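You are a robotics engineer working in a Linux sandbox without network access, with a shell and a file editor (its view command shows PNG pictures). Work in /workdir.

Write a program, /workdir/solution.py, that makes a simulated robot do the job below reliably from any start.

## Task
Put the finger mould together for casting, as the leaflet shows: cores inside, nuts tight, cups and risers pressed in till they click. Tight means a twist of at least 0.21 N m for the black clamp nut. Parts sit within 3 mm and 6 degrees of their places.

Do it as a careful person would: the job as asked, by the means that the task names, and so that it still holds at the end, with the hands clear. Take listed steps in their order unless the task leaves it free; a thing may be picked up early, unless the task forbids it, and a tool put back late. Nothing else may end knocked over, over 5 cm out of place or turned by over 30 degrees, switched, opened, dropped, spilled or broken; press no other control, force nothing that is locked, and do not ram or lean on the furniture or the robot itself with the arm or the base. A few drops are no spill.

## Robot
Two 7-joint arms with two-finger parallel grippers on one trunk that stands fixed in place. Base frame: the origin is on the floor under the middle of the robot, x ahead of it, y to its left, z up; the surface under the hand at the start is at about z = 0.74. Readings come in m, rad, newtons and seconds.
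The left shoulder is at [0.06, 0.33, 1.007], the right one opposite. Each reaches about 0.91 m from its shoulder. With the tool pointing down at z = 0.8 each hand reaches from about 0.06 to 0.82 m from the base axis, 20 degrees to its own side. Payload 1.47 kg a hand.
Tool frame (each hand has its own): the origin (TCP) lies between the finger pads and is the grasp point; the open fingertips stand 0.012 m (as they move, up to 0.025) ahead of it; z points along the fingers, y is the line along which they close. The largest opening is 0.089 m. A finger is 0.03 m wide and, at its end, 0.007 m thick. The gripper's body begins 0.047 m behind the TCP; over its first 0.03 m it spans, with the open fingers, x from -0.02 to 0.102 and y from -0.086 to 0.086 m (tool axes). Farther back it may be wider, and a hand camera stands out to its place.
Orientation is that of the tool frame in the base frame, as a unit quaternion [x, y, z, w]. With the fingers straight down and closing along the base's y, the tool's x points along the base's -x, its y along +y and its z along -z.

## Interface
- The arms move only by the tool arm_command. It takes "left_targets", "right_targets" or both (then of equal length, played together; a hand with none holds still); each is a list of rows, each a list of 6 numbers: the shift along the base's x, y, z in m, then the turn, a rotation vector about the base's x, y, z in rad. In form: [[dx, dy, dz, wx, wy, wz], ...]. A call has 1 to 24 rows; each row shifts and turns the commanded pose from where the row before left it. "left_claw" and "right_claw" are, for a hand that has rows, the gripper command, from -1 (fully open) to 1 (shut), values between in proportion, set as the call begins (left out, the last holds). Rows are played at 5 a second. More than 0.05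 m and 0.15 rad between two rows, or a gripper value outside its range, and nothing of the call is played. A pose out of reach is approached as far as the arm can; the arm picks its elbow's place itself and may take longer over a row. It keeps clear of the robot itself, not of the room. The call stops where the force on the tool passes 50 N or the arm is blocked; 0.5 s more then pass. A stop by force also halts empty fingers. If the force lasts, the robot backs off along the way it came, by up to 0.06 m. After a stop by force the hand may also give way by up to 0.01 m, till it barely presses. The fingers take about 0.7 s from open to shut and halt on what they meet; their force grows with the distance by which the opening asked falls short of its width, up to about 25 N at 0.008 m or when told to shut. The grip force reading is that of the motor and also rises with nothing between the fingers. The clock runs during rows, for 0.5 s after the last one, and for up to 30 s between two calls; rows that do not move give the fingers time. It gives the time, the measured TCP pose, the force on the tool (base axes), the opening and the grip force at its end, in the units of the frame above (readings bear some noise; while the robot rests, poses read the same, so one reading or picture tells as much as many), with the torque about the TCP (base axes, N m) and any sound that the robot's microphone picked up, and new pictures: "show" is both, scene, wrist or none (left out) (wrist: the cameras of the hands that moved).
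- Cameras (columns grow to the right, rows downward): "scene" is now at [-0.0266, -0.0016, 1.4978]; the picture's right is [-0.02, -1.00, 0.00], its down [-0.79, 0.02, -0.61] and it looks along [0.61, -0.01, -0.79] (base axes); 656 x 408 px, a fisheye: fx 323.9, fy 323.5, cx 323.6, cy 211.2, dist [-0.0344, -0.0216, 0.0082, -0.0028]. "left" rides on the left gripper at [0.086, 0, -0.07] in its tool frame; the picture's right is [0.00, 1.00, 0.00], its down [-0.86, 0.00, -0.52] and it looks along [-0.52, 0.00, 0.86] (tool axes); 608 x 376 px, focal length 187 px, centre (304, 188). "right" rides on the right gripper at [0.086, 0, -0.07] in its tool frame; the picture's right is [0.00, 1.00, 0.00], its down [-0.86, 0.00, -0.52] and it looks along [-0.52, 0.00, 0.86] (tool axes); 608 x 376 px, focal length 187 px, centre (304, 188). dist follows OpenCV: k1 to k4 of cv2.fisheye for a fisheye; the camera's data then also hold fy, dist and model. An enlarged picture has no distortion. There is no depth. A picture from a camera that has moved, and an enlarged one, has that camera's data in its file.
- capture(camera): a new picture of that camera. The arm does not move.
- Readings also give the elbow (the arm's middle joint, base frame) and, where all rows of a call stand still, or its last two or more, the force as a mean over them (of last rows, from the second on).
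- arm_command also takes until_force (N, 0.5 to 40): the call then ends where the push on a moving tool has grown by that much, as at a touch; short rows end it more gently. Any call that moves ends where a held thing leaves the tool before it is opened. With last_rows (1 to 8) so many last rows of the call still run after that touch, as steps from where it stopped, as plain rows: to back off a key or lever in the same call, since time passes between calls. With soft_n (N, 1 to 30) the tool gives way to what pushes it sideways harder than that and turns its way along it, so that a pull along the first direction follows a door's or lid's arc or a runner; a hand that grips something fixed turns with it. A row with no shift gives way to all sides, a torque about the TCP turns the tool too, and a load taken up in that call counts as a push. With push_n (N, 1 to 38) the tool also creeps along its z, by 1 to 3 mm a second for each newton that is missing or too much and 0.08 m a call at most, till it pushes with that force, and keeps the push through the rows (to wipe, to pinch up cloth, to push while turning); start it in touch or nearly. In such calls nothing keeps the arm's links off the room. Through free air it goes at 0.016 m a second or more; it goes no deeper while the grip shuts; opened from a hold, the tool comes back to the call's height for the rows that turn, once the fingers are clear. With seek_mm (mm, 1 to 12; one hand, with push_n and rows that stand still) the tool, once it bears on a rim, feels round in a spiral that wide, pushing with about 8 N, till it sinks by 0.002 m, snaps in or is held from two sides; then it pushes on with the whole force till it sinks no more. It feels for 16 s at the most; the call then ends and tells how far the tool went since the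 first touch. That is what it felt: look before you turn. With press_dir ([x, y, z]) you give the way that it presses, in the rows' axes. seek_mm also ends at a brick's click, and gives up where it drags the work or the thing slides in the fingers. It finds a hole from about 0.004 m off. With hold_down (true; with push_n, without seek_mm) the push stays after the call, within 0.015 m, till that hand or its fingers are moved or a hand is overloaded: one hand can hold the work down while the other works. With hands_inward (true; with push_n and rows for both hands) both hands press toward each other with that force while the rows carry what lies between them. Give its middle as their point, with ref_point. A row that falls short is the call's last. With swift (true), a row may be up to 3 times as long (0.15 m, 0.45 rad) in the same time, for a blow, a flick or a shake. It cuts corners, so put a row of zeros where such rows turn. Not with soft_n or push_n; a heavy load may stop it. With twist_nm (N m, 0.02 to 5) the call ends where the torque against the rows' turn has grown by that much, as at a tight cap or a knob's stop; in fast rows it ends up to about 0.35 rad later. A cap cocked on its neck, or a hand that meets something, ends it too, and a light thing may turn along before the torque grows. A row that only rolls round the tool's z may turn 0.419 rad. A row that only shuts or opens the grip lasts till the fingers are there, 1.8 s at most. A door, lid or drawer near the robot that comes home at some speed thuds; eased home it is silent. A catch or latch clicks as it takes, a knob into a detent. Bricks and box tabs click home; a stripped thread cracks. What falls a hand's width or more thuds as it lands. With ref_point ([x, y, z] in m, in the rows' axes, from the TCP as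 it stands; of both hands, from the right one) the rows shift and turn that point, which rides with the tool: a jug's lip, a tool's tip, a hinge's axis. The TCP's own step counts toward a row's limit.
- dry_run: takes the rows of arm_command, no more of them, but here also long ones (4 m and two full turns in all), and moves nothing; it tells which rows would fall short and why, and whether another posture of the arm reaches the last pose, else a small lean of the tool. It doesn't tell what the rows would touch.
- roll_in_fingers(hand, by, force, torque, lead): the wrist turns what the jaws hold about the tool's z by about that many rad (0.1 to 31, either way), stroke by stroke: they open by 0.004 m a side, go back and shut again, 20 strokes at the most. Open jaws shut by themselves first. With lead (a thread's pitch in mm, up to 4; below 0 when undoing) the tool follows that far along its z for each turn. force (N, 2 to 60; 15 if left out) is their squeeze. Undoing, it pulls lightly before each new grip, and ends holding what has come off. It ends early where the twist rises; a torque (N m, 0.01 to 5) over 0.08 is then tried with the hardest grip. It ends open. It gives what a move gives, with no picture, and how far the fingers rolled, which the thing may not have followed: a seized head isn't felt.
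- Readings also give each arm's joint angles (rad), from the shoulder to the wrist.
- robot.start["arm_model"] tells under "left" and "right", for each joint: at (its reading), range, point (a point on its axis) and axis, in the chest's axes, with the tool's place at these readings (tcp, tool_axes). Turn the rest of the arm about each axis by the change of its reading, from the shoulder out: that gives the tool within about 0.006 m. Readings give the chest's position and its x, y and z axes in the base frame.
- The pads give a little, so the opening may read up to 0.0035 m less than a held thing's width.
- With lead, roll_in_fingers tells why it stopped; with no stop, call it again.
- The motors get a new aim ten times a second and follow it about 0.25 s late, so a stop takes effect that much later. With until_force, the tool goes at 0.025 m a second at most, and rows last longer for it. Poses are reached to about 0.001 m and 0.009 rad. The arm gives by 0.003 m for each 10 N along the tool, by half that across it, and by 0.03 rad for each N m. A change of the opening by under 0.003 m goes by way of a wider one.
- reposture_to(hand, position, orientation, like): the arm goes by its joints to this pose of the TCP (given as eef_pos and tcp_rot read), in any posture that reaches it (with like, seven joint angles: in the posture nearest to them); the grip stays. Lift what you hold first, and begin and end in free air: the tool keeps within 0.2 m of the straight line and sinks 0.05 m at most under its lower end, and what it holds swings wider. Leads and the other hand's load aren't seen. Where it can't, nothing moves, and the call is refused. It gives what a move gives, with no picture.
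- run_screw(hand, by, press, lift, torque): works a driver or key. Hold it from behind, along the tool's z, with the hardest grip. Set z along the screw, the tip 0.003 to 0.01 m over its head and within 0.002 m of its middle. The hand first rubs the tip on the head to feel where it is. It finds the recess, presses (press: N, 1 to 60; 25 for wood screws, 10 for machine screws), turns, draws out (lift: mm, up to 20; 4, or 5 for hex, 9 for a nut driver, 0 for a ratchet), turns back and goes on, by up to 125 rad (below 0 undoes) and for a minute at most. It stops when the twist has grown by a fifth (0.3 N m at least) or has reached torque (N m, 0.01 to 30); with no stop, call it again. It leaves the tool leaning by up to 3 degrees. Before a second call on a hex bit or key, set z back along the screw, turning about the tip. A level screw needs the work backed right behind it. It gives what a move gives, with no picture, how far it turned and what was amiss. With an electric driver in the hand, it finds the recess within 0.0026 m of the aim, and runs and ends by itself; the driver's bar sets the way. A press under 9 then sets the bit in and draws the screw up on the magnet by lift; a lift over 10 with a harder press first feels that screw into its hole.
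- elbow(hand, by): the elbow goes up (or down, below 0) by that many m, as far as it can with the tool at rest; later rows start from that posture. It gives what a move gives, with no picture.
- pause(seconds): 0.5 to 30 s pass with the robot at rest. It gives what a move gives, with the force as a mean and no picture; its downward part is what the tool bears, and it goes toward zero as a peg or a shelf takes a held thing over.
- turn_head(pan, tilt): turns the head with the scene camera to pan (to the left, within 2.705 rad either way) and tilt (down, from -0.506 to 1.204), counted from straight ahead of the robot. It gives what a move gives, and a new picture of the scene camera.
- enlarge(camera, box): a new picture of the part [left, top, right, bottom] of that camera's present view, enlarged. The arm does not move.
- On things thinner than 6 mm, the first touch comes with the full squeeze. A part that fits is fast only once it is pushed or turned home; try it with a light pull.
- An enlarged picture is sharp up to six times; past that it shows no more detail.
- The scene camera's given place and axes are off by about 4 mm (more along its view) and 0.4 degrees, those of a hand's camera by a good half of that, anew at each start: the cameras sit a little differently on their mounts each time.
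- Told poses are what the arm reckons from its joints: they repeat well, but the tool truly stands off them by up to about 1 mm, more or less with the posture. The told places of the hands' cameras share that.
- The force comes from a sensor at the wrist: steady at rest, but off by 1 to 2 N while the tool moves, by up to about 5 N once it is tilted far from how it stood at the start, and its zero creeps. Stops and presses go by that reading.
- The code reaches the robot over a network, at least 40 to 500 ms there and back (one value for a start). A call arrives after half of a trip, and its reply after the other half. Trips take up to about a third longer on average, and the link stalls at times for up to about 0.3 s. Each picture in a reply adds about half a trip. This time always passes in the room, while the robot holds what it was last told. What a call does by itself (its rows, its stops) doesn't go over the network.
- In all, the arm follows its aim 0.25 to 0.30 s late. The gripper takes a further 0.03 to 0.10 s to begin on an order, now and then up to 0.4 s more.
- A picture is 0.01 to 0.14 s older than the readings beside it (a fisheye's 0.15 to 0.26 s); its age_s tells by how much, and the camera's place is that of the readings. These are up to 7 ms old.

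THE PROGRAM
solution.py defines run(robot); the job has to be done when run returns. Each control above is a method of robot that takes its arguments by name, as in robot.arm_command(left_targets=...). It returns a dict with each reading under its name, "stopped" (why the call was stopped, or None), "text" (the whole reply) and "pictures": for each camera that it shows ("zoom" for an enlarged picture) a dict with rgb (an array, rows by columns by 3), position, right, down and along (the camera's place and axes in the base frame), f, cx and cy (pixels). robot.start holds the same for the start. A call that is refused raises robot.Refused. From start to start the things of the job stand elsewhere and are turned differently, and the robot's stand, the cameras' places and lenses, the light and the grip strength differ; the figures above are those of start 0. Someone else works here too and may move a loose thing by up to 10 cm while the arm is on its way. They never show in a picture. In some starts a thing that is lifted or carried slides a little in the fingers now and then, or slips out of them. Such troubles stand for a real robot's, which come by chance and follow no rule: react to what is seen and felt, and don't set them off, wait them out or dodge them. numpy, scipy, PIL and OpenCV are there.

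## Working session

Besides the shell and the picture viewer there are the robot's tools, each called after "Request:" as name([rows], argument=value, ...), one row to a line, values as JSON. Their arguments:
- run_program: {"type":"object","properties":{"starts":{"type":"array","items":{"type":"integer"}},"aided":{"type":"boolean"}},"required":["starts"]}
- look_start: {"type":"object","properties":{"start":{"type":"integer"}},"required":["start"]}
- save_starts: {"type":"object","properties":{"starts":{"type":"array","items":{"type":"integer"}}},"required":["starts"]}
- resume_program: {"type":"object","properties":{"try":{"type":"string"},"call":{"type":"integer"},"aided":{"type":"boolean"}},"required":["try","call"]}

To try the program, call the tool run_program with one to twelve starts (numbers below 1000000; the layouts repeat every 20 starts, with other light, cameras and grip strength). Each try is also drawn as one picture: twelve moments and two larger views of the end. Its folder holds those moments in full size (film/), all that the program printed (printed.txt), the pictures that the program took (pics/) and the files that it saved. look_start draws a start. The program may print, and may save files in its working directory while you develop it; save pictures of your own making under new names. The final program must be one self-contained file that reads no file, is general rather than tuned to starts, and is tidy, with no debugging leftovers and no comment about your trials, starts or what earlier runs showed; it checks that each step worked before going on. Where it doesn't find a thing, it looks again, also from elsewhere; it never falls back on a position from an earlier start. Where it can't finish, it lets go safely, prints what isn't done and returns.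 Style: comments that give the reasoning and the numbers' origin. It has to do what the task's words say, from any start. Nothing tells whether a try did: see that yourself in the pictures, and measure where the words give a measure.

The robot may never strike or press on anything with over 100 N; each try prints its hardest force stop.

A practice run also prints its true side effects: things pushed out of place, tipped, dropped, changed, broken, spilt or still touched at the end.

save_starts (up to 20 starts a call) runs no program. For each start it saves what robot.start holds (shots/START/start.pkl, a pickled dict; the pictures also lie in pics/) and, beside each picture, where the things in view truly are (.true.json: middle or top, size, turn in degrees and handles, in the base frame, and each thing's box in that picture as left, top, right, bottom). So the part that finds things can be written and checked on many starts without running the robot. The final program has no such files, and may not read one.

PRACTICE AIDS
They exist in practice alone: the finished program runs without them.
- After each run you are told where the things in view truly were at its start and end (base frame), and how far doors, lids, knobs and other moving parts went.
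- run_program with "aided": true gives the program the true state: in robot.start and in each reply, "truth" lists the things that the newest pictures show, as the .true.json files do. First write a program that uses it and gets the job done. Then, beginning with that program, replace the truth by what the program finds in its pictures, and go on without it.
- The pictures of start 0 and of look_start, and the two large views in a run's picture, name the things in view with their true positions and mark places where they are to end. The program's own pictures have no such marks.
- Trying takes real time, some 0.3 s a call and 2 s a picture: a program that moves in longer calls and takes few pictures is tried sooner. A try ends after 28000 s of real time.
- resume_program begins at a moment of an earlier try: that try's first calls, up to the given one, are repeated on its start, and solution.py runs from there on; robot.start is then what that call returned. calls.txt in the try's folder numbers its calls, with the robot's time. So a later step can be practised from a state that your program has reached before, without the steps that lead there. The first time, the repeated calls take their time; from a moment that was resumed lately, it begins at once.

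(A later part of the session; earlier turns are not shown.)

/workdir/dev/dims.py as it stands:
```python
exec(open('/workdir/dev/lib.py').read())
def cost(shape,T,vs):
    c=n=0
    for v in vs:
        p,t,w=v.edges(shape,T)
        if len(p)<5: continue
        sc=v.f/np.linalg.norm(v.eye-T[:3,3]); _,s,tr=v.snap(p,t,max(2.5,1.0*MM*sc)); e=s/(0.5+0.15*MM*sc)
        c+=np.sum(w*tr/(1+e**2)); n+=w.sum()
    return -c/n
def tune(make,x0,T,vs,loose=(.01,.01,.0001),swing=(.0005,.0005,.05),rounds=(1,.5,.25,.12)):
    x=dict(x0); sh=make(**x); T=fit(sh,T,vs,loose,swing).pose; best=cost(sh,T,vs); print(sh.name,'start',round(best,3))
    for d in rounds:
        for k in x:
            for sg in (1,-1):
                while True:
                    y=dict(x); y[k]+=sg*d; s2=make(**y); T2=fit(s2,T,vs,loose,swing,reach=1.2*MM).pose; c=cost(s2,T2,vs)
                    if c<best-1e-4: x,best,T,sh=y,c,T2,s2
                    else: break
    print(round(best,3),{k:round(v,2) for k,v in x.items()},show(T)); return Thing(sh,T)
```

```bash
cd /workdir; cat src/c_vision.py; cat src/d_find.py
```

```text
# ---------------------------------------------------------------------------
# Seeing: a shape is first matched roughly on a level plane, then its pose is
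# fitted to the edges in one or more pictures.
# ---------------------------------------------------------------------------

# Sideways clearances by which grasps are ranked: from a close fit up to ample room.
MARGINS = np.array([0, 1.5, 3, 6, 11]) * MM


def disc(radius):
    reach = np.arange(-int(radius), int(radius) + 1)
    return (np.hypot(*np.meshgrid(reach, reach)) <= radius + 0.01).astype(np.uint8)


def lookup(image, uv):
    uv = np.asarray(uv, np.float32)
    return cv2.remap(image, uv[..., 0], uv[..., 1], cv2.INTER_LINEAR)


def slopes(rgb, blur):
    """Each colour's slope along the columns and rows, as a share of the brightness there."""
    smooth = cv2.GaussianBlur(rgb.astype(np.float32), (0, 0), blur)
    level = cv2.blur(smooth.mean(2), (9, 9))[..., None] + 25
    # Soft shadows and shading have slopes too; taking off the wider mean leaves the sharp ones.
    sharp = smooth - 0.8 * cv2.GaussianBlur(smooth, (0, 0), 3 * blur + 1)
    return [cv2.Sobel(sharp, cv2.CV_32F, dx, 1 - dx, scale=1 / 8) / level for dx in (1, 0)]


class View:
    """An undistorted picture and the pose of its camera (right, down, along)."""

    def __init__(self, picture, mount=np.eye(4), stand=np.eye(4), blinds=()):
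        axes = Rotation.from_matrix(np.array([picture[k] for k in ("right", "down", "along")]).T).as_matrix()
        self.told = pose(picture["position"], axes)
        self.frame = stand @ self.told @ mount
        self.rgb, self.f = picture["rgb"], picture["f"]
        self.centre = np.array([picture["cx"], picture["cy"]]) - 0.5
        self.size = np.array(self.rgb.shape[1::-1])
        self.blinds = list(blinds)

    @cached_property
    def slopes(self):
        return slopes(self.rgb, 1.0)

    @cached_property
    def faint(self):
        """The slope that the picture's grain alone reaches."""
        return max(0.004, 3 * np.median(np.linalg.norm(self.slopes[0][::3, ::3], axis=2)))

    @property
    def eye(self):
        return self.frame[:3, 3]

    def project(self, points):
        q = (points - self.eye) @ self.frame[:3, :3]
        return self.centre + self.f * q[..., :2] / np.maximum(q[..., 2:], 1e-3)

    def on_plane(self, uv, height):
        rays = np.c_[(uv - self.centre) / self.f, np.ones(len(uv))] @ self.frame[:3, :3].T
        return self.eye + rays * (height - self.eye[2]) / rays[:, 2:]

    def holds(self, uv, margin=4):
        return np.all((uv > margin) & (uv < self.size - 1 - margin), -1)

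    def hidden(self, points, others=()):
        """Whether the camera's own fingers or other things hide these points."""
        hidden = np.zeros(len(points), bool)
        for thing in [*self.blinds, *others]:
            back = inverse(thing.pose)
            hidden |= thing.shape.hides(carry(back, points), carry(back, self.eye))
        return hidden

    def edges(self, shape, T, others=()):
        points, tangents, weight = shape.outline(carry(inverse(T), self.eye))
        points, tangents = carry(T, points), tangents @ T[:3, :3].T
        seen = self.holds(self.project(points)) & ~self.hidden(points, others)
        return points[seen], tangents[seen], weight[seen]

    def snap(self, points, tangents, reach):
        """For each model point the likeliest edge across it: normals, shifts (px), trust (0 to 1)."""
        uv = self.project(points)
        along = unit(self.project(points + 0.1 * MM * tangents) - uv)
        normal = along[:, ::-1] * [1, -1]
        step = 0.5 if reach < 8 else 1.0
        s = np.arange(-np.ceil(reach / step) - 1, np.ceil(reach / step) + 2) * step
        spots = uv[:, None] + normal[:, None] * s[:, None]
        du, dv = (sum(lookup(g, spots + k * along[:, None]) for k in (-1.5, 0, 1.5)) / 3 for g in self.slopes)
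        across = np.linalg.norm(du * normal[:, :1, None] + dv * normal[:, 1:, None], axis=2)
        lengthwise = np.linalg.norm(du * along[:, :1, None] + dv * along[:, 1:, None], axis=2)
        left, mid, right = across[:, :-2], across[:, 1:-1], across[:, 2:]
        strength = np.maximum(mid - 1.5 * lengthwise[:, 1:-1], 0) * ((mid >= left) & (mid > right))
        # Sharpening leaves weak echoes beside a strong edge; they must not count as edges.
        strength *= mid > 0.4 * ndimage.maximum_filter1d(mid, int(9 / step), axis=1)
        trust = strength ** 2 / (strength ** 2 + (1.5 * self.faint) ** 2)
        best = np.argmax(trust * strength ** 0.2 * np.exp(-(s[1:-1] / reach) ** 2), 1)
        a, b, c, trust = (v[np.arange(len(uv)), best] for v in (left, mid, right, trust))
        shift = s[1:-1][best] + step * np.clip(0.5 * (c - a) / np.maximum(2 * b - a - c, 1e-9), -1, 1)
        return normal, shift, trust


class Thing:
    """A shape at a pose, and the share of its edges that the pictures bear out."""

    def __init__(self, shape, T, score=1.0):
        self.shape, self.pose, self.score = shape, T, score
        self._roofs = None

    @property
    def middle(self):
        return carry(self.pose, self.shape.middle)

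    @property
    def corners(self):
        return carry(self.pose, np.vstack([solid.corners for solid in self.shape.solids]))

    def roof(self, points, level=0):
        """The height of its top over each point, with the thing grown sideways by MARGINS[level]."""
        if self._roofs is None:
            self._origin = self.corners[:, :2].min(0) - MARGINS[-1] - 2 * MM
            size = np.ceil((self.corners[:, :2].max(0) + MARGINS[-1] + 3 * MM - self._origin) / MM).astype(int)
            feet = np.zeros((*size, 3))
            feet[..., :2] = self._origin + np.moveaxis(np.indices(size), 0, -1) * MM
            feet = carry(inverse(self.pose), feet)
            top = np.max([solid.roof(feet, self.pose[2, :3]) for solid in self.shape.solids], 0).astype(np.float32)
            self._roofs = [cv2.dilate(top, disc(margin / MM)) for margin in MARGINS]
        top = self._roofs[level]
        i, j = (np.clip((points[..., k] - self._origin[k]) / MM + 0.5, 0, top.shape[k] - 1).astype(int) for k in (0, 1))
        return top[i, j]


def ground(things, points, level=0):
    """The height of the table, or of what stands on it, under each point."""
    top = np.full(points.shape[:-1], TABLE)
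    for thing in things:
        top = np.maximum(top, thing.roof(points, level))
    return top


def fit(shape, start, views, loose, swing, reach=3 * MM, axes=np.eye(3), pivot=None, others=(), prior=None):
    """Fit a pose to the edges. loose (m) and swing (rad) tell how far, along and about the given
    axes, it may stray from the prior; reach is how far off the start's edges may be."""
    prior = start if prior is None else prior
    pivot = shape.middle if pivot is None else pivot
    stiff = np.zeros((6, 6))
    stiff[:3, :3] = axes.T / (np.ones(3) * loose)[:, None]
    stiff[3:, 3:] = axes.T / (np.ones(3) * swing)[:, None]
    scales = [v.f / np.linalg.norm(v.eye - carry(start, shape.middle)) for v in views]
    T = start
    for stage in reach * np.array([1, 0.7, 0.45, 0.25, 0.12, 0]):
        about = carry(T, pivot)
        rows, shifts, weights, widths, shown = [], [], [], [], []
        for view, scale in zip(views, scales):
            points, tangents, weight = view.edges(shape, T, others)
            if len(points) < 8:
                continue
            width = max(stage * scale, 1.5, 0.4 * MM * scale)
            normal, shift, trust = view.snap(points, tangents, width)
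            uv = view.project(points)
            pull = np.stack([np.sum((view.project(points + 1e-5 * e) - uv) * normal, 1) for e in np.eye(3)], 1) / 1e-5
            # Edges err together (blur, bevels), so a picture counts as 20 readings of 0.1 mm + 0.3 px.
            noise = 0.3 + 0.1 * MM * scale
            rows.append(np.hstack([pull, np.cross(points - about, pull)]) / noise)
            shifts.append(shift / noise)
            weights.append(weight * trust * min(1, 20 / weight.sum()))
            widths.append(np.full(len(points), 0.4 * width / noise))
            close = np.abs(shift) < 1.0 + 0.25 * MM * scale
            shown.append([np.sum(weight * np.minimum(1, 1.4 * trust) * close), weight.sum()])
        if not rows:
            return Thing(shape, start, 0.0)
        J, r, w, c = np.vstack(rows), *map(np.concatenate, (shifts, weights, widths))
        stray = np.r_[about - carry(prior, pivot), rotvec(T[:3, :3] @ prior[:3, :3].T)]
        x = np.zeros(6)
        for tighten in (2, 1.4, 1, 1):
            W = J.T * (w / (1 + ((r - J @ x) / (c * tighten)) ** 2) ** 2)
            # A little damping keeps a weakly seen direction from leaping.
            damping = np.diag([1 / reach] * 3 + [shape.radius / reach] * 3) ** 2
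            x = np.linalg.solve(W @ J + stiff.T @ stiff + damping, W @ r - stiff.T @ stiff @ stray)
        T = shifted(turned(T, x[3:], about), x[:3])
    matched, total = np.sum(shown, 0)
    return Thing(shape, T, matched / total)


# ---------------------------------------------------------------------------
# Finding the things on the table.
# ---------------------------------------------------------------------------

def mosaic(views, low, high, grain=0.55 * MM):
    """Pictures from one eye, joined into a view that looks straight down on a part of the table."""
    def lens(f, centre):
        return np.array([[f, 0, centre[0]], [0, f, centre[1]], [0, 0, 1]])

    eye = views[0].eye
    size = np.round((np.subtract(high, low))[::-1] / grain).astype(int)
    f, centre = (eye[2] - TABLE) / grain, (high - eye[:2])[::-1] / grain
    total = np.zeros((size[1], size[0], 4), np.float32)
    for view in views:
        H = lens(view.f, view.centre) @ view.frame[:3, :3].T @ np.array([-EY, -EX, -EZ]) @ np.linalg.inv(lens(f, centre))
        across, down = (np.minimum(np.arange(n), np.arange(n)[::-1]).clip(0, 60) ** 2 for n in view.size)
        feather = np.outer(down, across).astype(np.float32)[..., None]
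        total += cv2.warpPerspective(np.dstack([view.rgb * feather, feather]), H, tuple(size),
                                     flags=cv2.INTER_LINEAR | cv2.WARP_INVERSE_MAP)
    plain = np.median(views[0].rgb, (0, 1)).astype(np.float32)
    rgb = ((total[..., :3] + plain) / (total[..., 3:] + 1)).astype(np.uint8)
    return View(dict(rgb=rgb, f=f, cx=centre[0] + 0.5, cy=centre[1] + 0.5, position=eye,
                     right=-EY, down=-EX, along=-EZ), blinds=views[0].blinds)


def paints(rgb):
    """Masks of the parts' colours. Ratios hold in any light; colour casts move them by about 0.1."""
    r, g, b = np.moveaxis(np.log(cv2.blur(rgb, (3, 3)).astype(np.float32) + 8), 2, 0)
    dark = np.maximum(r, b) < np.percentile(g[::4, ::4], 70) - 0.55
    masks = {"red": (r - g > 0.5) & (g - b < 0.3), "orange": (r - b > 0.7) & (g - b > 0.25),
             "blue": (b - r > 0.45) & (b - g > 0.12), "black": dark & (np.abs(r - b) < 0.3),
             "grey": ~dark & (np.abs(r - b) < 0.35), "dark": dark}
    return {name: mask.astype(np.uint8) for name, mask in masks.items()}


def resting(shape, tilt=0.0):
    """The shape tipped by tilt (degrees) about its y, with its middle over the origin, lying on z = 0."""
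    R = turn(EY * np.radians(tilt))
    rims = np.vstack([shape.hoops[:, :3], shape.straight[:, :3]]) @ R.T
    middle = R @ shape.middle if tilt else np.zeros(3)
    return pose((-middle[0], 0, -rims[:, 2].min()), R)


def spun(T, count, span=2 * np.pi, first=0.0):
    return [flat(0, 0, 0, first + span * k / count) @ T for k in range(count)]


def ways_to_lie(shape):
    """The poses to look for, in groups. The tilts are those at which two rims of a part touch the table."""
    if shape is RACK:
        return [spun(np.eye(4), 33, 1.32, -0.64)]
    if shape in (PLATE, ORANGE, GREY, BLOCK):
        return [spun(np.eye(4), 60, np.pi)]
    groups = [[resting(shape)] + [resting(shape, 180)] * (shape in (RISER, CUP, NUT))]
    lying = {DOWEL: [90], RISER: [90], CUP: [68.3], NUT: [47, 90], WASHER: []}[shape]
    return groups + [spun(resting(shape, tilt), *((18, np.pi) if shape is DOWEL else (30,))) for tilt in lying]


def settle(thing, views, others=(), reach=3 * MM):
    """Fit a thing that rests on something level. A core rests on anything, at any slant."""
    if thing.shape is CORE:
        return fit(CORE, thing.pose, views, 0.01, 0.15, reach, others=others)
    upright = thing.pose[2, 2] > 0.99
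    return fit(thing.shape, thing.pose, views, (0.02, 0.02, 0.0005 if upright else 0.0015),
               (0.004, 0.004, 0.3) if upright else (0.04, 0.04, 0.3), reach, others=others)


def best(things):
    return max(things, key=lambda thing: thing.score)


def core_poses(head, tip, eye, slack):
    """Poses of a core whose ends are seen from the eye in line with these two points."""
    poses = []
    for head_height in TABLE + np.arange(0, 76, 3) * MM:
        for tip_height in TABLE + np.arange(0, 140, 3) * MM:
            a, b = (eye + (p - eye) * (z - eye[2]) / (p[2] - eye[2]) for p, z in ((head, head_height), (tip, tip_height)))
            if abs(np.linalg.norm(b - a) - CORE_LENGTH) < slack:
                y = unit(b - a)
                x = unit(np.cross(y, EZ + 1e-6 * EX))
                poses.append(pose((a + b) / 2, np.array([x, y, np.cross(x, y)]).T))
    return poses


def rolled(T):
    return [T @ pose(R=turn(EY * k * np.pi / 2)) for k in range(4)]


class Search:
    """Slides outlines over a mosaic and counts how many of their points meet an edge of the right slant."""
    SLANTS = 12

    def __init__(self, view):
        self.view, self.paints = view, paints(view.rgb)
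        du, dv = view.slopes
        uu, uv, vv = (np.einsum("ijk,ijk->ij", a, b) for a, b in ((du, du), (du, dv), (dv, dv)))
        self.edges = np.zeros((self.SLANTS, *uu.shape), np.uint8)
        for k in range(self.SLANTS):
            c, s = (float(v) for v in heading(k * np.pi / self.SLANTS)[:2])
            across = np.maximum(uu * c * c + 2 * uv * c * s + vv * s * s, 0)
            strength = np.maximum(np.sqrt(across) - 1.5 * np.sqrt(np.maximum(uu + vv - across, 0)), 0)
            strength *= strength > 0.4 * cv2.dilate(strength, np.ones((9, 9)))
            self.edges[k] = 255 * strength ** 2 / (strength ** 2 + float(1.5 * view.faint) ** 2)
        for blind in view.blinds:
            self.claim(blind, True)

    def claim(self, thing, whole):
        """What one thing explains can't count for another: its edges, or all that it covers."""
        used = np.zeros(self.edges.shape[1:], np.uint8)
        for solid in thing.shape.solids if whole else ():
            corners = self.view.project(carry(thing.pose, solid.corners)).clip(-1e4, 1e4)
            cv2.fillConvexPoly(used, cv2.convexHull(corners.astype(np.int32)), 1)
        for mask in self.paints.values():
            mask[used > 0] = 0
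        points, tangents, _ = self.view.edges(thing.shape, thing.pose)
        dashes = self.view.project(points[:, None] + tangents[:, None] * thing.shape.step * np.array([[-0.5], [0.5]]))
        cv2.polylines(used, dashes.round().astype(np.int32), False, 1, 5)
        self.edges[:, used > 0] = 0

    def scores(self, maps, shape, T, places):
        """The match of the shape at T, shifted to each of these places, which lie on one level."""
        view, centre = self.view, places.mean(0)
        points, tangents, weight = shape.outline(carry(inverse(T), view.eye - centre))
        points, tangents = carry(T, points) + centre, tangents @ T[:3, :3].T
        pick = np.flatnonzero(view.holds(view.project(points), -300))
        pick = pick[::max(1, len(pick) // 45)]
        if len(pick) < 10:
            return np.zeros(len(places))
        uv = view.project(points[pick])
        along = view.project(points[pick] + MM * tangents[pick]) - uv
        slant = np.round(np.arctan2(along[:, 0], -along[:, 1]) * self.SLANTS / np.pi) % self.SLANTS
        # Looking straight down, a shift over the table is a shift in the picture, scaled by the height.
        scale = np.float32(view.f / (points[pick, 2] - view.eye[2]))
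        u, v = (np.outer(np.float32(places[:, 1 - k] - centre[1 - k]), scale) + np.float32(uv[:, k]) for k in (0, 1))
        v = v.clip(0, int(view.size[1]) - 1) + np.float32(slant * view.size[1])
        return cv2.remap(maps, u, v, cv2.INTER_NEAREST) @ np.float32(weight[pick] / weight[pick].sum()) / 127 - 1

    def candidates(self, shape, floor, count):
        """The likeliest poses of a shape, count for each way to lie; floor gives the ground's height at points."""
        view, big = self.view, shape.radius > 0.05
        # Big shapes are tried in coarser steps. Where edges are dense any outline meets some,
        # so the local mean is taken off.
        step, spread = (7, 11) if big else (3, 5)
        wide = (cv2.dilate(edges, np.ones((spread, spread))) for edges in self.edges)
        maps = np.vstack([cv2.addWeighted(w, 0.5, cv2.blur(w, (31, 31)), -0.3, 127) for w in wide])
        likely = self.paints[shape.paint] if shape.paint else np.ones_like(self.paints["grey"])
        likely = cv2.dilate(likely, np.ones((13, 13)))
        if not big:
            likely *= cv2.blur(self.edges.max(0), (61, 61)) > 10
        uv = np.argwhere(likely[::step, ::step])[:, ::-1] * step
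        places = view.on_plane(uv, TABLE + min(shape.middle[2], 0.02))
        places[:, 2] = floor(places)
        found = []
        for poses in ways_to_lie(shape):
            # An outline changes with the angle of view, so it is drawn anew for each patch of the table.
            width = 0.6 if big else 0.33 if len(poses) > 2 else 0.1
            patches = np.floor(places[:, :2] / (view.eye[2] - TABLE) / width) @ [1, 100]
            patches += 1e4 * np.round(places[:, 2] / (3 * MM))
            top, which = np.zeros(len(places)), np.zeros(len(places), int)
            for patch in np.unique(patches):
                near = np.flatnonzero(patches == patch)[:32000]
                table = np.array([self.scores(maps, shape, T, places[near]) for T in poses])
                top[near], which[near] = table.max(0), table.argmax(0)
            for _ in range(count):
                if top.max(initial=0) > 0.2:
                    k = top.argmax()
                    found.append(Thing(shape, shifted(poses[which[k]], places[k]), top[k]))
                    top[np.linalg.norm(places - places[k], axis=1) < 0.015] = 0
        return found

    def large(self, shape, height=0):
        """The one thing of this shape, standing at this height (mm), or None."""
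        view, level = self.view, TABLE + height * MM
        guesses = [guess.pose for guess in self.candidates(shape, lambda places: level, 3)]
        if shape in (ORANGE, GREY):
            guesses += [T @ flat(0, 0, 0, np.pi) for T in guesses]
        # The head camera's height is some mm off, which shows in a big thing's size: its height is left
        # free in the fit, and it is then slid along the line of sight to the level where it must be.
        fits = [fit(shape, T, [view], (0.02, 0.02, 0.005), (0.008, 0.008, 0.3), 5 * MM) for T in guesses]
        if not fits or best(fits).score < 0.45:
            return None
        thing = best(fits)
        self.claim(thing, False)
        return Thing(shape, flat(*view.on_plane(view.project(thing.pose[None, :3, 3]), level)[0], yaw_of(thing.pose)), thing.score)

    def leaflet(self, beyond):
        """The card's foot is the straight step from table to white, 0.42 m long, behind x = beyond."""
        light = np.log(cv2.blur(self.view.rgb.mean(2).astype(np.float32), (3, 3)) + 8)
        x, along = np.meshgrid(beyond + np.arange(0, 0.3, 0.002), np.arange(-0.5, 0.7, 0.004), indexing="ij")
        found = []
        for yaw in np.arange(-0.4, 0.4, 0.008):
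            feet = x[..., None] * EX + TABLE * EZ + along[..., None] * heading(yaw + np.pi / 2)
            inside, outside = (self.view.project(feet + by * MM * heading(yaw)) for by in (3, -7))
            step = np.clip(lookup(light, inside) - lookup(light, outside), -0.12, 0.12) * self.view.holds(outside)
            step = ndimage.uniform_filter1d(step, 105, axis=1, mode="constant")
            k = np.unravel_index(step.argmax(), step.shape)
            found.append(Thing(LEAFLET, flat(*feet[k] - 2 * MM * heading(yaw), yaw), step[k] / 0.12))
        if best(found).score < 0.4:
            return None
        self.claim(best(found), True)
        return best(found)

    def small(self, shape, count, bases, refuted):
        """Up to count parts of this shape that stand or lie on the table or on the bases."""
        guesses = self.candidates(shape, lambda places: ground(bases, places), count + 3)
        guesses += [Thing(shape, base.pose @ pose(np.array(seat) * MM)) for base in bases
                    for seat in SEATS.get((base.shape, shape), ())]
        fits = [settle(guess, [self.view], bases, 2 * MM) for guess in guesses]
        for thing in fits:
            painted = lookup(self.paints[shape.paint], self.view.project(carry(thing.pose, shape.body))[None]).mean()
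            thing.score *= min(1, painted / 0.6)
        # Edges alone are matched here and there by chance; they must also be edges that nothing else explains.
        for thing, guess in zip(fits, guesses):
            thing.score = (2 * thing.score + min(guess.score, 0.6)) / 3
        found = []
        for thing in sorted(fits, key=lambda thing: -thing.score):
            taken = [other for other in refuted if other.shape is shape] + found
            if thing.score > 0.5 and len(found) < count and all(self.apart(thing, other) for other in taken):
                found.append(thing)
                self.claim(thing, True)
        return found

    def apart(self, a, b):
        """Whether two small things show at different places of the picture."""
        seen = self.view.on_plane(self.view.project(np.array([a.middle, b.middle])), TABLE)
        return np.linalg.norm(seen[0] - seen[1]) > 0.012

    def blue_bars(self):
        """The two ends (head first) of each straight blue bar that is about as long as a core."""
        blue = self.paints["blue"]
        self.edges[:, cv2.dilate(blue, disc(3)) > 0] = 0
        thin = blue > cv2.dilate(cv2.erode(blue, np.ones((55, 55))), np.ones((95, 95)))
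        points = self.view.on_plane(2.0 * np.argwhere(thin[::2, ::2])[:, ::-1], TABLE + 0.015)
        bars, chance = [], np.random.default_rng(0)
        while len(points) > 300 and len(bars) < 8:
            a, b = points[chance.integers(len(points), size=(2, 600))]
            sample = points[::max(1, len(points) // 1500)] - (a + b)[:, None] / 2
            along = np.sum(sample * unit(b - a)[:, None], 2)
            k = np.argmax(np.sum((np.sum(sample ** 2, 2) - along ** 2 < 0.007 ** 2) & (np.abs(along) < 0.07), 1))
            middle, way = (a[k] + b[k]) / 2, unit(b[k] - a[k])
            for _ in range(4):
                along = (points - middle) @ way
                aside = np.linalg.norm(np.cross(points - middle, way), axis=1)
                own = (aside < 0.015) & (np.abs(along) < 0.095)
                middle = points[own].mean(0)
                way = np.linalg.svd(points[own] - middle, full_matrices=False)[2][0]
            along = np.sort((points[own] - middle) @ way)
            run = max(np.split(along, np.flatnonzero(np.diff(along) > 0.008) + 1), key=len)
            if np.sum(run < run[0] + 0.02) < np.sum(run > run[-1] - 0.02):
                run, way = -run[::-1], -way
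            bars.append((middle + way * (run[0] + 3 * MM), middle + way * (run[-1] - MM)))
            points = points[~own]
        return bars

    def cores(self, bars, count, things):
        """A bar's place along the line of sight is taken as the lowest at which it clears the other things."""
        found = []
        for head, tip in bars:
            if any(thing.shape is CORE and np.linalg.norm(thing.middle - (head + tip) / 2) < 0.025 for thing in things):
                continue
            poses = core_poses(head, tip, self.view.eye, 6 * MM)
            if poses:
                spine = np.array([carry(T, np.outer(np.linspace(-0.06, 0.06, 25), EY)) for T in poses])
                sunk = np.max(ground(things, spine) + 4 * MM - spine[..., 2], 1)
                T = poses[np.argmin(spine[..., 2].mean(1) + 5 * np.maximum(sunk, 0))]
                found.append(best([fit(CORE, R, [self.view], (0.01, 0.01, 0.002), 0.04, 4 * MM) for R in rolled(T)]))
        return sorted([core for core in found if core.score > 0.3], key=lambda core: -core.score)[:count]

    def clutter(self, rack):
        """Boxes over the big dark patches beyond the rack: the pump and its like, up to 0.13 m tall."""
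        self.claim(rack, True)
        dark = cv2.morphologyEx(cv2.morphologyEx(self.paints["dark"], cv2.MORPH_CLOSE, disc(6)), cv2.MORPH_OPEN, np.ones((35, 35)))
        boxes = []
        for u, v, width, height, _ in cv2.connectedComponentsWithStats(dark)[2][1:]:
            near, far = self.view.on_plane(np.array([[u, v + height], [u + width, v]]), TABLE)
            if near[0] > rack.middle[0] and near[1] < rack.middle[1] - 0.11:
                x, y, _ = (far - near) / MM
                solid = box((0, max(x, 150)), (min(y, -300), 0), (0, 130))
                boxes.append(Thing(Shape("clutter", [solid], step=50), pose(near)))
        return boxes
```

```bash
cd /workdir; cat dev/lib.py dev/t_find.py dev/t_miss.py dev/t_jaw.py dev/build.py
```

```text
import sys,pickle,glob,json,time,os
sys.path.insert(0,'/workdir/dev')
for _f in sorted(glob.glob('/workdir/src/*.py')): exec(compile(open(_f).read(),_f,'exec'))
from PIL import Image
from sheet import sheet
np.set_printoptions(precision=3,suppress=True,linewidth=160)
def mount0(h):
    c=pickle.load(open('/workdir/dev/cal0.pkl','rb'))[h]; return pose(c[:3]*MM,turn(c[3:6]*MM).T)
def draw(view,fits,scale=1,crop=None,others=()):
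    im=cv2.resize(view.rgb,None,fx=scale,fy=scale,interpolation=cv2.INTER_CUBIC); U=[]
    for f in fits:
        p,t,w=view.edges(f.shape,f.pose,others)
        if len(p)==0: continue
        uv=(view.project(p)+.5)*scale-.5; U.append(uv)
        for q,ww in zip(uv,w): cv2.circle(im,(int(q[0]*16),int(q[1]*16)),14,(0,255,0) if ww>.9 else (255,0,255),-1,cv2.LINE_AA,4)
    if crop and U:
        U=np.vstack(U); a=np.maximum(U.min(0)-crop,0).astype(int); b=(U.max(0)+crop).astype(int); im=im[a[1]:b[1],a[0]:b[0]]
    return im
def show(T): return f"{np.round(T[:3,3]*1000,2)} yaw {np.degrees(yaw_of(T)):.2f} z {np.round(T[:3,2],4)}"
def quiver(view,shape,T,scale=2,gain=10,others=(),reach=3):
    im=cv2.resize(view.rgb,None,fx=scale,fy=scale,interpolation=cv2.INTER_CUBIC)
    p,t,w=view.edges(shape,T,others); n,s,tr=view.snap(p,t,reach); uv=(view.project(p)+.5)*scale-.5
    for q,a,b,c in zip(uv,n,s,tr):
        e=q+a*b*gain; cv2.circle(im,(int(q[0]*16),int(q[1]*16)),16,(0,255,0),-1,cv2.LINE_AA,4)
        if c>.3: cv2.line(im,(int(q[0]*16),int(q[1]*16)),(int(e[0]*16),int(e[1]*16)),(0,0,255),1,cv2.LINE_AA,4)
    return im
exec(open('dev/lib.py').read())
def tiles(n): return [e['pic'] for e in pickle.load(open(f'runs/{"005" if n<10 else "006"}_start{n}/log.pkl','rb')) if e['tag']=='tile']
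def scene(n): return mosaic([View(p) for p in tiles(n)],(0.17,-0.52),(0.84,0.68))
NAMES={'clamp plate':PLATE,'orange mould half':ORANGE,'grey mould half':GREY,'finger core':CORE,'steel dowel':DOWEL,'clamp washer':WASHER,'pouring cup':CUP,'vent riser':RISER,'black clamp nut':NUT}
def truth(n):
    out={}
    for f in glob.glob(f'shots/{n}/pics/*.true.json'):
        d=json.load(open(f))
        for t in (d if isinstance(d,list) else d.get('things',d)):
            if t['name'] in NAMES: out[tuple(t['centre'])]=t
    return list(out.values())
def find_all(v):
    S=Search(v); big=[S.large(s) for s in (RACK,ORANGE,GREY,PLATE,BLOCK)]; big=[S.leaflet(big[3].pose[0,3]+.06)]+big
    bars=S.blue_bars(); small=[]
    for shape,c in ((NUT,2),(RISER,3),(CUP,3),(WASHER,2),(DOWEL,2)): small+=S.small(shape,c,big[1:],[])
    return big+small+S.cores(bars,3,big[1:]+small)+S.clutter(big[1])
if __name__=='__main__':
  for n in map(int,sys.argv[1:]):
    t0=time.time(); v=scene(n); th=find_all(v); t1=time.time()-t0; tr=truth(n)
    pickle.dump([(t.shape.name,t.pose,t.score,t.shape.low,t.shape.high) for t in th],open(f'dev/found{n}.pkl','wb'))
    pairs=[(t,min([x for x in th if x.shape is NAMES[t['name']]] or [Thing(DOWEL,np.eye(4),0)],key=lambda x:np.linalg.norm(x.middle-t['centre']))) for t in tr]
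    A=np.array([[*x.middle[:2],1] for t,x in pairs]); E=np.array([t['centre']-x.middle for t,x in pairs]); ok=(np.linalg.norm(E-np.median(E,0),axis=1)<.008)&np.array([x.shape is not CORE for t,x in pairs])
    r=(E-A@np.linalg.lstsq(A[ok],E[ok],rcond=None)[0])*1000; bad=[]
    for (t,x),e in zip(pairs,r):
        tilt=np.degrees(np.arccos(np.clip(x.pose[2,2],-1,1))); dy=np.degrees(wrap(yaw_of(x.pose)-np.radians(t['yaw'])))
        if np.linalg.norm(e)>(6 if x.shape is CORE else 2.5) or abs(tilt-t['tilt'])>8 or (x.shape in (ORANGE,GREY) and abs(dy)>3): bad.append(f"{x.shape.name}{e.round().astype(int).tolist()} tilt {tilt:.0f}/{t['tilt']} s{x.score:.2f}")
    print(n,f'{t1:.0f}s n={len(th)} off',(np.median(E,0)*1000).round(),'min',{s.name[:3]:round(float(min([x.score for x in th if x.shape is s] or [0])),2) for s in (LEAFLET,RACK,PLATE,NUT,CUP,WASHER,DOWEL,CORE)},bad,flush=True)
    cv2.imwrite(f'pics/find{n}.jpg',draw(v,th)[...,::-1])
exec(open('dev/t_find.py').read().split("if __name__")[0])
SH={s.name:s for s in NAMES.values()}
ims=[]
for n in map(int,sys.argv[1:]):
    th=[Thing(SH[a],T,s) for a,T,s,*_ in pickle.load(open(f'dev/found{n}.pkl','rb')) if a in SH]; v=None
    for t in truth(n):
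        d=min([np.linalg.norm(x.middle-t['centre']) for x in th if x.shape is NAMES[t['name']]] or [1])
        if d>.028:
            if v is None: v=scene(n); im=cv2.imread(f'pics/find{n}.jpg')[...,::-1]; S=Search(v)
            u,w=v.project(np.array(t['centre'])).astype(int); r=150 if 'core' in t['name'] else 90
            c=np.ascontiguousarray(im[max(w-r,0):w+r,max(u-r,0):u+r]); c=cv2.resize(c,(300,300)); cv2.putText(c,f"{n} {t['name'][-6:]}",(3,18),0,.6,(255,0,255),2); ims.append(c)
            sh=NAMES[t['name']]
            if sh is not CORE:
                S.paints[sh.paint][:]=0; S.paints[sh.paint][w-30:w+30,u-30:u+30]=paints(v.rgb)[sh.paint][w-30:w+30,u-30:u+30]
                g=S.candidates(sh,lambda p:t['foot_top_z'][0] if t['tilt']==0 else TABLE,1); print(n,sh.name,[(round(float(k.score),2),round(float(settle(k,[v],(),.002).score),2)) for k in g],[round(float(x.score),2) for x in th if x.shape is sh],S.paints[sh.paint].sum())
sheet(ims,'pics/a.png',5,300)
exec(open('dev/dims.py').read())
L=pickle.load(open('runs/007_start0/log.pkl','rb'))
class Wires:
    def __init__(self, lines):
        ends=np.array(lines,float)*MM; ends=np.vstack([ends,ends*[1,-1,1]])
        self.points=np.vstack([np.linspace(a,b,12) for a,b in ends]); self.tangents=np.repeat(unit(ends[:,1]-ends[:,0]),12,0)
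        self.middle=self.points.mean(0); self.radius=.05
    def outline(self,eye): return self.points,self.tangents,np.ones(len(self.points))
lines=np.array([[(-11,44.4,11.4),(12,44.4,11.4)],[(-14.5,44.4,8),(-14.5,44.4,-22)],[(15.5,51.4,9),(15.5,51.4,-4)],[(13,47.5,11.5),(13,50.3,11.5)],[(7,57.9,1),(7,57.9,-20)]])
S0=pickle.load(open('shots/0/start.pkl','rb'))
def tcp(s,h): return pose(s[h+'_eef_pos'],Rotation.from_quat(s[h+'_tcp_rot']).as_matrix())
data=[(View(L[0]['pic'],mount0('right')),pose(L[0]['p'],L[0]['R']))]+[(View(S0['pictures'][h],mount0(h)),tcp(S0,h)) for h in('left','right')]
def resid(W,v,T,reach):
    n,s,t=v.snap(carry(T,W.points),W.tangents@T[:3,:3].T,reach); return n,s,t
for it,reach in enumerate((8,4,2,2)):
    W=Wires(lines); v,T=data[0]; n,s,t=resid(W,v,T,reach); P=carry(T,W.points); uv=v.project(P)
    pull=np.stack([np.sum((v.project(P+1e-5*T[:3,k])-uv)*n,1) for k in range(3)],1)/1e-2
    for i in range(len(lines)):
        ax=[2,0,0,2,1][i]; A=[];b=[]
        for side in (0,1):
            for j in range(12):
                k=(side*len(lines)+i)*12+j; sg=-1 if side and ax==1 else 1
                A.append(pull[k,ax]*sg*t[k]); b.append(s[k]*t[k])
        A,b=np.array(A),np.array(b); d=A@b/(A@A); lines[i,:,ax]+=d
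print(lines.round(2).tolist())
W=Wires(lines); ims=[]
for v,T in data:
    n,s,t=resid(W,v,T,2); print((s.reshape(-1,12).mean(1)).round(2),t.reshape(-1,12).mean(1).round(1))
    ims.append(draw(v,[Thing(W,T)],3 if v.f>200 else 6,crop=40))
sheet(ims,'pics/a.png',2,900)
def calib(pic,T):
    v=View(pic); f=Thing(W,T)
    for reach in (.006,.002): f=fit(W,f.pose,[v],.004,.003,reach=reach,pivot=carry(inverse(T),v.eye),prior=T)
    m=inverse(v.told)@T@inverse(f.pose)@v.told
    return np.r_[m[:3,3],-rotvec(m[:3,:3])]*1000,f.score
print(calib(L[0]['pic'],data[0][1]),pickle.load(open('dev/cal0.pkl','rb')))
R=[]
for k in range(20):
    s=pickle.load(open(f'shots/{k}/start.pkl','rb'))
    for h in('left','right'):
        c,sc=calib(s['pictures'][h],tcp(s,h)); R.append(np.r_[c,sc])
R=np.array(R); print(R[:6]); print(R.mean(0),R.std(0),R[:,6].min(),abs(R).max(0))
import sys,glob
# build.py [extra files]: src/*.py (+ extra) -> solution.py
parts=[open(f).read() for f in sorted(glob.glob('/workdir/src/*.py'))]+[open(f).read() for f in sys.argv[1:]]
open('/workdir/solution.py','w').write(''.join(parts)); compile(''.join(parts),'s','exec')
```

```bash
cd /workdir; cat dev/arm0.py dev/xh.py; cat runs/005_start0/solution.py | tail -40
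```

```text
# ---------------------------------------------------------------------------
# The arms.
# ---------------------------------------------------------------------------

DOWN = np.diag([-1.0, 1.0, -1.0])
CAMERA = pose((0.086, 0, -0.07), Rotation.from_matrix(np.array([[0, 1, 0], [-0.856, 0, -0.517], [-0.517, 0, 0.856]]).T).as_matrix())
UPPER_ARM, FOREARM, FOREARM_KINK, WRIST_BACK, WRIST_SIDE = 0.2977, 0.3512, 0.2225, 0.2468, 0.076


def ahead(opening):
    return np.interp(opening, [0, 0.011, 0.027, 0.044, 0.067, 0.089], [0.0245, 0.0251, 0.0251, 0.0239, 0.0197, 0.0124])


def dot(a, b):
    return np.sum(a * b, -1, keepdims=True)


class Posture:
    def __init__(self, shoulder, tools):
        p, x, z = tools[..., :3, 3], tools[..., :3, 0], tools[..., :3, 2]
        forearm = unit((p - shoulder) * [1, 1, 0])
        for _ in range(10):
            self.side = unit(forearm - z * dot(forearm, z))
            self.wrist = p - WRIST_BACK * z - WRIST_SIDE * self.side
            span = self.wrist - shoulder
            length, out = np.sqrt(dot(span, span)), unit(span * [1, 1, 0])
            fold = np.arccos(np.clip((length ** 2 + FOREARM ** 2 - UPPER_ARM ** 2) / (2 * length * FOREARM), -1, 1))
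            pitch = np.arcsin(span[..., 2:] / length) - fold - FOREARM_KINK
            forearm = out * np.cos(pitch) + EZ * np.sin(pitch)
        self.forearm, self.span = forearm, length[..., 0]
        under = out * np.sin(pitch) - EZ * np.cos(pitch)
        self.swivel = np.arctan2(dot(z, np.cross(forearm, under)), dot(z, under))[..., 0]
        self.bend = np.arccos(np.clip(dot(forearm, z), -1, 1))[..., 0]
        self.roll = -np.arctan2(dot(np.cross(self.side, x), z), dot(self.side, x))[..., 0]


def ease(count):
    s = np.arange(1, count + 1) / count
    return s * s * (3 - 2 * s)


class Hand:
    def __init__(self, robot, name, state):
        self.robot, self.name, self.state = robot, name, state
        self.shoulder = np.array([0.06, 0.33 if name == "left" else -0.33, 1.007])
        self.mount = np.eye(4)
        self.camera = shifted(turned(CAMERA, np.array([-2.1,-.7,1.5] if name=='left' else [1,-.8,1])*MM), np.array([-.65,.3,0] if name=='left' else [.2,.3,-.8])*MM)
        self.aim = self.pose

    def read(self, key):
        return np.array(self.state[f"{self.name}_{key}"])

    @property
    def pose(self):
        return pose(self.read("eef_pos"), Rotation.from_quat(self.read("tcp_rot")).as_matrix())

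    def note(self, reply):
        self.state.update(reply)
        return reply

    def play(self, poses, **options):
        for first in range(0, len(poses), 24):
            chain = [self.aim, *poses[first:first + 24]]
            rows = [[*map(float, B[:3, 3] - A[:3, 3]), *map(float, rotvec(B[:3, :3] @ A[:3, :3].T))]
                    for A, B in zip(chain, chain[1:])]
            reply = self.note(self.robot.arm_command(**{f"{self.name}_targets": rows}, **options))
            self.aim = chain[-1]
            if not options and not reply["stopped"]:
                e = -0.35 * self.error(self.aim)
                self.aim = shifted(turned(self.aim, e[3:]), e[:3])
            if reply["stopped"]:
                way = unit(chain[-1][:3, 3] - chain[0][:3, 3])
                self.aim = shifted(chain[-1], way * (way @ (self.pose[:3, 3] - chain[-1][:3, 3])))
                break
        return reply

    def line(self, T, step=0.03, smooth=True):
        shift, by = T[:3, 3] - self.aim[:3, 3], rotvec(T[:3, :3] @ self.aim[:3, :3].T)
        count = int(np.ceil(max(np.linalg.norm(shift) / step, np.linalg.norm(by) / 0.095, 0.5)))
        return [shifted(turned(self.aim, s * by), s * shift) for s in (ease(count) if smooth else np.arange(1, count + 1) / count)]

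    def go(self, T, step=0.03, **options):
        return self.play(self.line(T, step), **options)

    def sweep(self, A, B, count=60):
        s = np.linspace(0, 1, count)[:, None]
        ends = Posture(self.shoulder, np.array([A, B]))
        now = self.read("joint angles")[6] * np.sign(self.shoulder[1])
        rolls = now + wrap(ends.roll[0] - now), ends.roll[1]
        tools = np.tile(np.eye(4), (count, 1, 1))
        p = A[:3, 3] + s * (B[:3, 3] - A[:3, 3])
        out = (p - self.shoulder) * [1, 1, 0]
        radius = np.sqrt(dot(out, out))
        tools[:, :3, 3] = p + unit(out) * np.maximum(min(0.35, radius[0, 0], radius[-1, 0]) - radius, 0)
        z = tools[:, :3, 2] = unit(A[:3, 2] + s * (B[:3, 2] - A[:3, 2]))
        side, roll = Posture(self.shoulder, tools).side, rolls[0] + s * (rolls[1] - rolls[0])
        x = tools[:, :3, 0] = side * np.cos(roll) - np.cross(z, side) * np.sin(roll)
        tools[:, :3, 1] = np.cross(z, x)
        return tools

    def follow(self, way, **options):
        effort = np.r_[0, np.cumsum([max(d / 0.045, a / 0.135, 1e-9) for d, a in map(gap, way, way[1:])])]
        count = int(np.ceil(effort[-1])) + 2
        speed = np.minimum(1, np.minimum(np.arange(1, count + 1), np.arange(count, 0, -1)) / 3)
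        poses = []
        for k in np.interp(np.cumsum(speed) / speed.sum() * effort[-1], effort, np.arange(len(way))):
            i = min(int(k), len(way) - 2)
            A, B = way[i], way[i + 1]
            poses.append(shifted(turned(A, (k - i) * rotvec(B[:3, :3] @ A[:3, :3].T)), (k - i) * (B[:3, 3] - A[:3, 3])))
        return self.play(poses, **options)

    def travel(self, T, height=0.9):
        way = self.sweep(self.aim, T)
        way[:, 2, 3] = np.maximum(way[:, 2, 3], height)
        return self.follow([self.aim, *way, T])

    def error(self, T):
        return np.r_[T[:3, 3] - self.pose[:3, 3], rotvec(T[:3, :3] @ self.pose[:3, :3].T)]

    def nudge(self, e, **options):
        return self.play([shifted(turned(self.aim, e[3:]), e[:3])], **options)

    def claw(self, opening, rows=1):
        return self.play([self.aim] * rows, **{f"{self.name}_claw": float(np.clip(1 - opening / 0.0448, -1, 1))})

    def look(self, points, margin=12):
        frame = self.pose @ CAMERA @ self.mount
        q = carry(inverse(frame), np.reshape(points, (-1, 3)))
        uv = [304, 188] + 187.1 * q[:, :2] / np.maximum(q[:, 2:], 0.01)
        low, high = np.clip(uv.min(0) - margin, 0, [608, 376]), np.clip(uv.max(0) + margin, 0, [608, 376])
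        half = np.array([304, 188]) * np.clip(np.max((high - low) / [608, 376]), 1 / 6, 1)
        middle = np.clip((low + high) / 2, half, [608, 376] - half)
        reply = self.note(self.robot.enlarge(camera=self.name, box=[int(v) for v in (*(middle - half), *(middle + half))]))
        self.pic = reply["pictures"]["zoom"]
        view = View(self.pic, self.mount)
        view.tool = view.told @ inverse(self.camera)
        opening = float(self.read("opening"))
        tip = pose((0, opening / 2, ahead(opening)))
        view.blinds = [(FINGER, view.tool @ tip), (FINGER, view.tool @ flat(0, 0, 0, np.pi) @ tip), (PALM, view.tool)]
        return view


def tool(p, yaw, tilt=0.0):
    return pose(p, turn(EZ * yaw) @ turn(EY * tilt) @ DOWN)

import pickle, time
CAL0={'left':np.array([1.112,1.207,-6.21,.331,-1.522,.206]),'right':np.array([0.506,-0.756,-0.491,2.501,-2.214,6.767])}
def mount0(h): c=CAL0[h]; return pose(c[:3]*MM,turn(c[3:6]*MM).T)
def show(T): return f"{np.round(T[:3,3]*1000,2)} yaw {np.degrees(yaw_of(T)):.2f} z {np.round(T[:3,2],4)}"
np.set_printoptions(precision=3,suppress=True,linewidth=160)
LOG=[]
def keep(tag,h,pic=None,**k):
    LOG.append(dict(tag=tag,hand=h.name,T=h.pose,pic=pic or h.pic,opening=float(h.read('opening')),joints=h.read('joint angles'),**k)); pickle.dump(LOG,open('log.pkl','wb'))
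def hands(robot):
    st=dict(robot.start); L,R=Hand(robot,'left',st),Hand(robot,'right',st); L.mount,R.mount=mount0('left'),mount0('right'); return L,R
def park(h):
    s=np.sign(h.shoulder[1]); h.travel(tool((0.22,.72*s,1.05),s*2.6),1.0)
def joints(h,tag=''):
    P=Posture(h.shoulder,h.pose); print(tag,h.name,'q',h.read('joint angles'),'model',np.array([P.swivel,P.bend,P.roll,P.span]),'err',h.error(h.aim)*1000,'t',h.state['time_s'],h.state['stopped'] or '')

def brief(r,h): return {k.replace(h+'_',''):(v[:18] if k=='stopped' and v else v) for k,v in r.items() if (k.startswith(h) and 'joint' not in k and 'elbow' not in k and 'tcp_rot' not in k) or k in('time_s',) or k in ('stopped','fingers rolled','strokes','sound','sounds','heard')}
def frame_of(shape,T): return carry(T,[[x,y,z] for x in (shape.low[0],shape.high[0]) for y in (shape.low[1],shape.high[1]) for z in (shape.low[2],shape.high[2])])
def grip(tip,width,R=DOWN): return pose(np.array(tip)*MM-R[:,2]*ahead(width*MM),R)
NV=[0]
def sketch(view,fits,tag,others=()):
    im=cv2.resize(view.rgb,None,fx=1.5,fy=1.5,interpolation=cv2.INTER_CUBIC)
    for f in fits:
        p,t,w=view.edges(f.shape,f.pose,[o for o in others if o[0] is not f.shape])
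        for q in (view.project(p)+.5)*1.5-.5: cv2.circle(im,(int(q[0]*16),int(q[1]*16)),14,(0,255,0),-1,cv2.LINE_AA,4)
    NV[0]+=1; cv2.imwrite(f'v{NV[0]:02d}_{tag}.jpg',im[...,::-1])
def see(h,shape,T,loose=(.01,.01,.0003),swing=(.002,.002,.1),others=(),reach=.003):
    v=h.look(frame_of(shape,T)); f=fit(shape,T,[v],loose,swing,others=others,reach=reach); keep(shape.name,h,fit=f.pose); sketch(v,[f],shape.name.split()[0],others); print('  see',shape.name,show(f.pose),round(f.score,2)); return f.pose
def pick(h,shape,T,G,width,slack=10,height=.9,**k):
    h.claw((width+slack)*MM); h.travel(shifted(T@G,EZ*.07),height); T=see(h,shape,T,**k)
    h.go(shifted(T@G,EZ*.035)); r=h.play(h.line(T@G,.004),until_force=5); print('  down',h.error(T@G)*1000,r['stopped'])
    r=h.claw(0); print('  shut',brief(r,h.name)); h.go(shifted(h.aim,EZ*.02),.004); return T
def in_hand(h,shape,G,others=()):
    T=h.pose@inverse(G); v=h.look(frame_of(shape,T)); T=v.tool@inverse(G)
    f=fit(shape,T,[v],(.002,.0005,.001),(.01,.06,.01),axes=v.tool[:3,:3],pivot=carry(G,[0,0,.018]),others=others); keep('held '+shape.name,h,fit=f.pose); sketch(v,[f],'held')
    G2=inverse(f.pose)@v.tool; D=inverse(G2)@G; print('  in hand',shape.name,(inverse(G2)[:3,3]-inverse(G)[:3,3])*1000,rotvec(D[:3,:3])*1000,round(f.score,2)); return G2
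def lower(h,T,steps,force=5):
    "steps: (height over T in mm, mm per row)"
    poses=[]; z=(h.aim[2,3]-T[2,3])/MM
    for to,by in steps:
        n=max(1,int(np.ceil((z-to)/by))); poses+=[shifted(T,EZ*q*MM) for q in np.linspace(z,to,n+1)[1:]]; z=to
    r=h.play(poses,until_force=force); print('  lower',h.error(T)*1000,brief(r,h.name)); return r
def release(h,width,slack=8,up=.06):
    h.claw((width+slack)*MM); h.go(shifted(h.aim,EZ*.02),.004); h.go(shifted(h.aim,EZ*up))
def at(M,x,y,z): return M@pose(np.array([x,y,z])*MM)
def spin(G,a): return flat(0,0,0,a)@G
def where(h,name,near):
    r=h.robot.capture(camera='scene'); c=[t for t in r.get('truth',[]) if name in t['name']]
    h.travel(tool((*near,.88),0),.88); r=h.robot.capture(camera=h.name); c+=[t for t in r['truth'] if name in t['name']]
    return min(c,key=lambda t:np.hypot(t['centre'][0]-near[0],t['centre'][1]-near[1]))
def wiggle(h,T,radius=.8,yaw=0,turns=1,push=4):
    base=h.aim; n=8*turns
    poses=[turned(shifted(base,heading(2*np.pi*k/8)*radius*MM),EZ*yaw*np.sin(2*np.pi*k/5)) for k in range(n)]+[base]
    r=h.play(poses,push_n=push); h.aim=shifted(base,EZ*(h.pose[2,3]-base[2,3])); print('  wiggle',h.error(T)*1000,brief(r,h.name)); return r

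def seat(h,T,entry,push=6,steps=None):
    h.go(shifted(T,EZ*(entry+2)*MM)); print('  hover',h.error(shifted(T,EZ*(entry+2)*MM))*1000)
    r=lower(h,T,steps or [(entry-4,1),(5,2),(-2,1)],5)
    for k in range(3):
        if h.error(T)[2]>-.0015: break
        r=h.play([h.aim]*2,push_n=push,seek_mm=3); h.aim=h.pose; print('  seek',h.error(T)*1000,brief(r,h.name),r['stopped'])

def held(h,shape,G,pitches=(0,)):
    T=h.pose@inverse(G); v=h.look(frame_of(shape,T)); T=v.tool@inverse(G); piv=carry(G,[0,0,.018]); best=None
    for p in pitches:
        S=turned(T,v.tool[:3,1]*p,carry(T,piv))
        f=fit(shape,S,[v],(.003,.0005,.002),(.01,.08,.01),axes=v.tool[:3,:3],pivot=piv)
        if best is None or f.score>best.score: best=f
    f=best; keep('held '+shape.name,h,fit=f.pose); sketch(v,[f],'held')
    G2=inverse(f.pose)@v.tool; D=inverse(G2)@G; print('  in hand',shape.name,(carry(inverse(G2),piv)-carry(inverse(G),piv))*1000,rotvec(D[:3,:3])*1000,round(f.score,2),h.state['time_s']); return G2
def seat(h,T,entry,push=6,steps=None):
    h.go(shifted(T,EZ*(entry+2)*MM)); print('  hover',h.error(shifted(T,EZ*(entry+2)*MM))*1000)
    r=lower(h,T,steps or [(entry-4,1),(5,2),(-2,1)],5)
    for k in range(2):
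        if h.error(T)[2]>-.0015: break
        r=h.play([h.aim]*2,push_n=push,seek_mm=3); h.aim=h.pose; print('  seek',h.error(T)*1000,brief(r,h.name),r['stopped'])
def level(T,z): return flat(T[0,3],T[1,3],.74,yaw_of(T))

def peg(h,shape,P,G,width,M,hole,top,entry,under,uz,yaw=0,slack=12,spin=np.pi/2,**k):
    pick(h,shape,flat(*P,.74,yaw),G,width,slack,.87)
    goal=at(M,*hole,top)@flat(0,0,0,spin)
    h.travel(shifted(goal@G,EZ*(entry+8)*MM),.87); G=held(h,shape,G)
    M=level(see(h,under,at(M,0,0,uz),others=[(shape,h.pose@inverse(G))]),0); goal=at(M,*hole,top)@flat(0,0,0,spin)
    return M,goal,G
        rows=s.rows(h,p,R,step)
        while rows:
            kk=dict(k); kk[h+'_targets']=rows[:24]
            if claw is not None: kk[h+'_claw']=claw
            r=s.cmd(**kk); rows=rows[24:]
            if r['stopped']: break
        return r
    def claw(s,h,c,n=4): return s.cmd(**{h+'_targets':[[0]*6]*n,h+'_claw':c})
    def zoom(s,h,P,half,tag=''):
        p,R=s.pose(h); c=p+R@[0.086,0,-0.07]; A=R@np.array([[0,1,0],[-.856,0,-.517],[-.517,0,.856]]).T
        q=(np.array(P)-c)@A; u=304+187.1*q[0]/q[2]; v=188+187.1*q[1]/q[2]
        box=[int(max(0,u-half)),int(max(0,v-half)),int(min(608,u+half)),int(min(376,v+half))]
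        r=s.r.enlarge(camera=h,box=box); pic=r['pictures']['zoom']
        s.log.append(dict(tag=tag,hand=h,p=p,R=R,box=box,pic=pic,truth=r.get('truth'),opening=s.last[h+'_opening']))
        return r
    def view(s,h,P,R,dist,half,tag='',up=0.3):
        # target along a ray "up" rad above the optical axis
        a=np.arctan2(.517,.856)-up
        ray=R@np.array([-np.sin(a),0,np.cos(a)])
        c=np.array(P)-ray*dist; p=c-R@[0.086,0,-0.07]
        s.go(h,p,R); s.cmd(**{h+'_targets':[[0]*6]*2})
        print(tag,np.round(s.pose(h)[0]-p,4),np.round(Rot.from_matrix(s.pose(h)[1]@R.T).as_rotvec(),4))
        return s.zoom(h,P,half,tag)
    def save(s,name='log.pkl'): pickle.dump(s.log,open(name,'wb'))
import cv2
def scene_px(p,P):
    q=np.array([p['right'],p['down'],p['along']])@(np.array(P)-p['position']); r=np.hypot(q[0],q[1]); th=np.arctan2(r,q[2]); k=p['dist']
    d=th*(1+k[0]*th**2+k[1]*th**4+k[2]*th**6+k[3]*th**8)
    return p['cx']+p['f']*d*q[0]/r, p['cy']+p['fy']*d*q[1]/r
def run(robot):
    b=B(robot)
    b.cmd(left_targets=b.rows('left',[0.22,0.72,1.05],rz(1.3)@DOWN,n=16),right_targets=b.rows('right',[0.22,-0.72,1.05],rz(-1.3)@DOWN,n=16))
    r=robot.turn_head(pan=0.15,tilt=1.0); p=r['pictures']['scene']; b.last=r
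    b.log.append(dict(tag='scene',pic=p,read={k:v for k,v in r.items() if k!='pictures'}))
    for x in (0.33,0.62):
        for y in (-0.3,-0.02,0.26,0.54):
            u,v=scene_px(p,[x,y,0.75]); h=62 if x<.5 else 54
            r=robot.enlarge(camera='scene',box=[int(u-h),int(v-h),int(u+h),int(v+h)])
            b.log.append(dict(tag='tile',pic=r['pictures']['zoom']))
    b.save()
```

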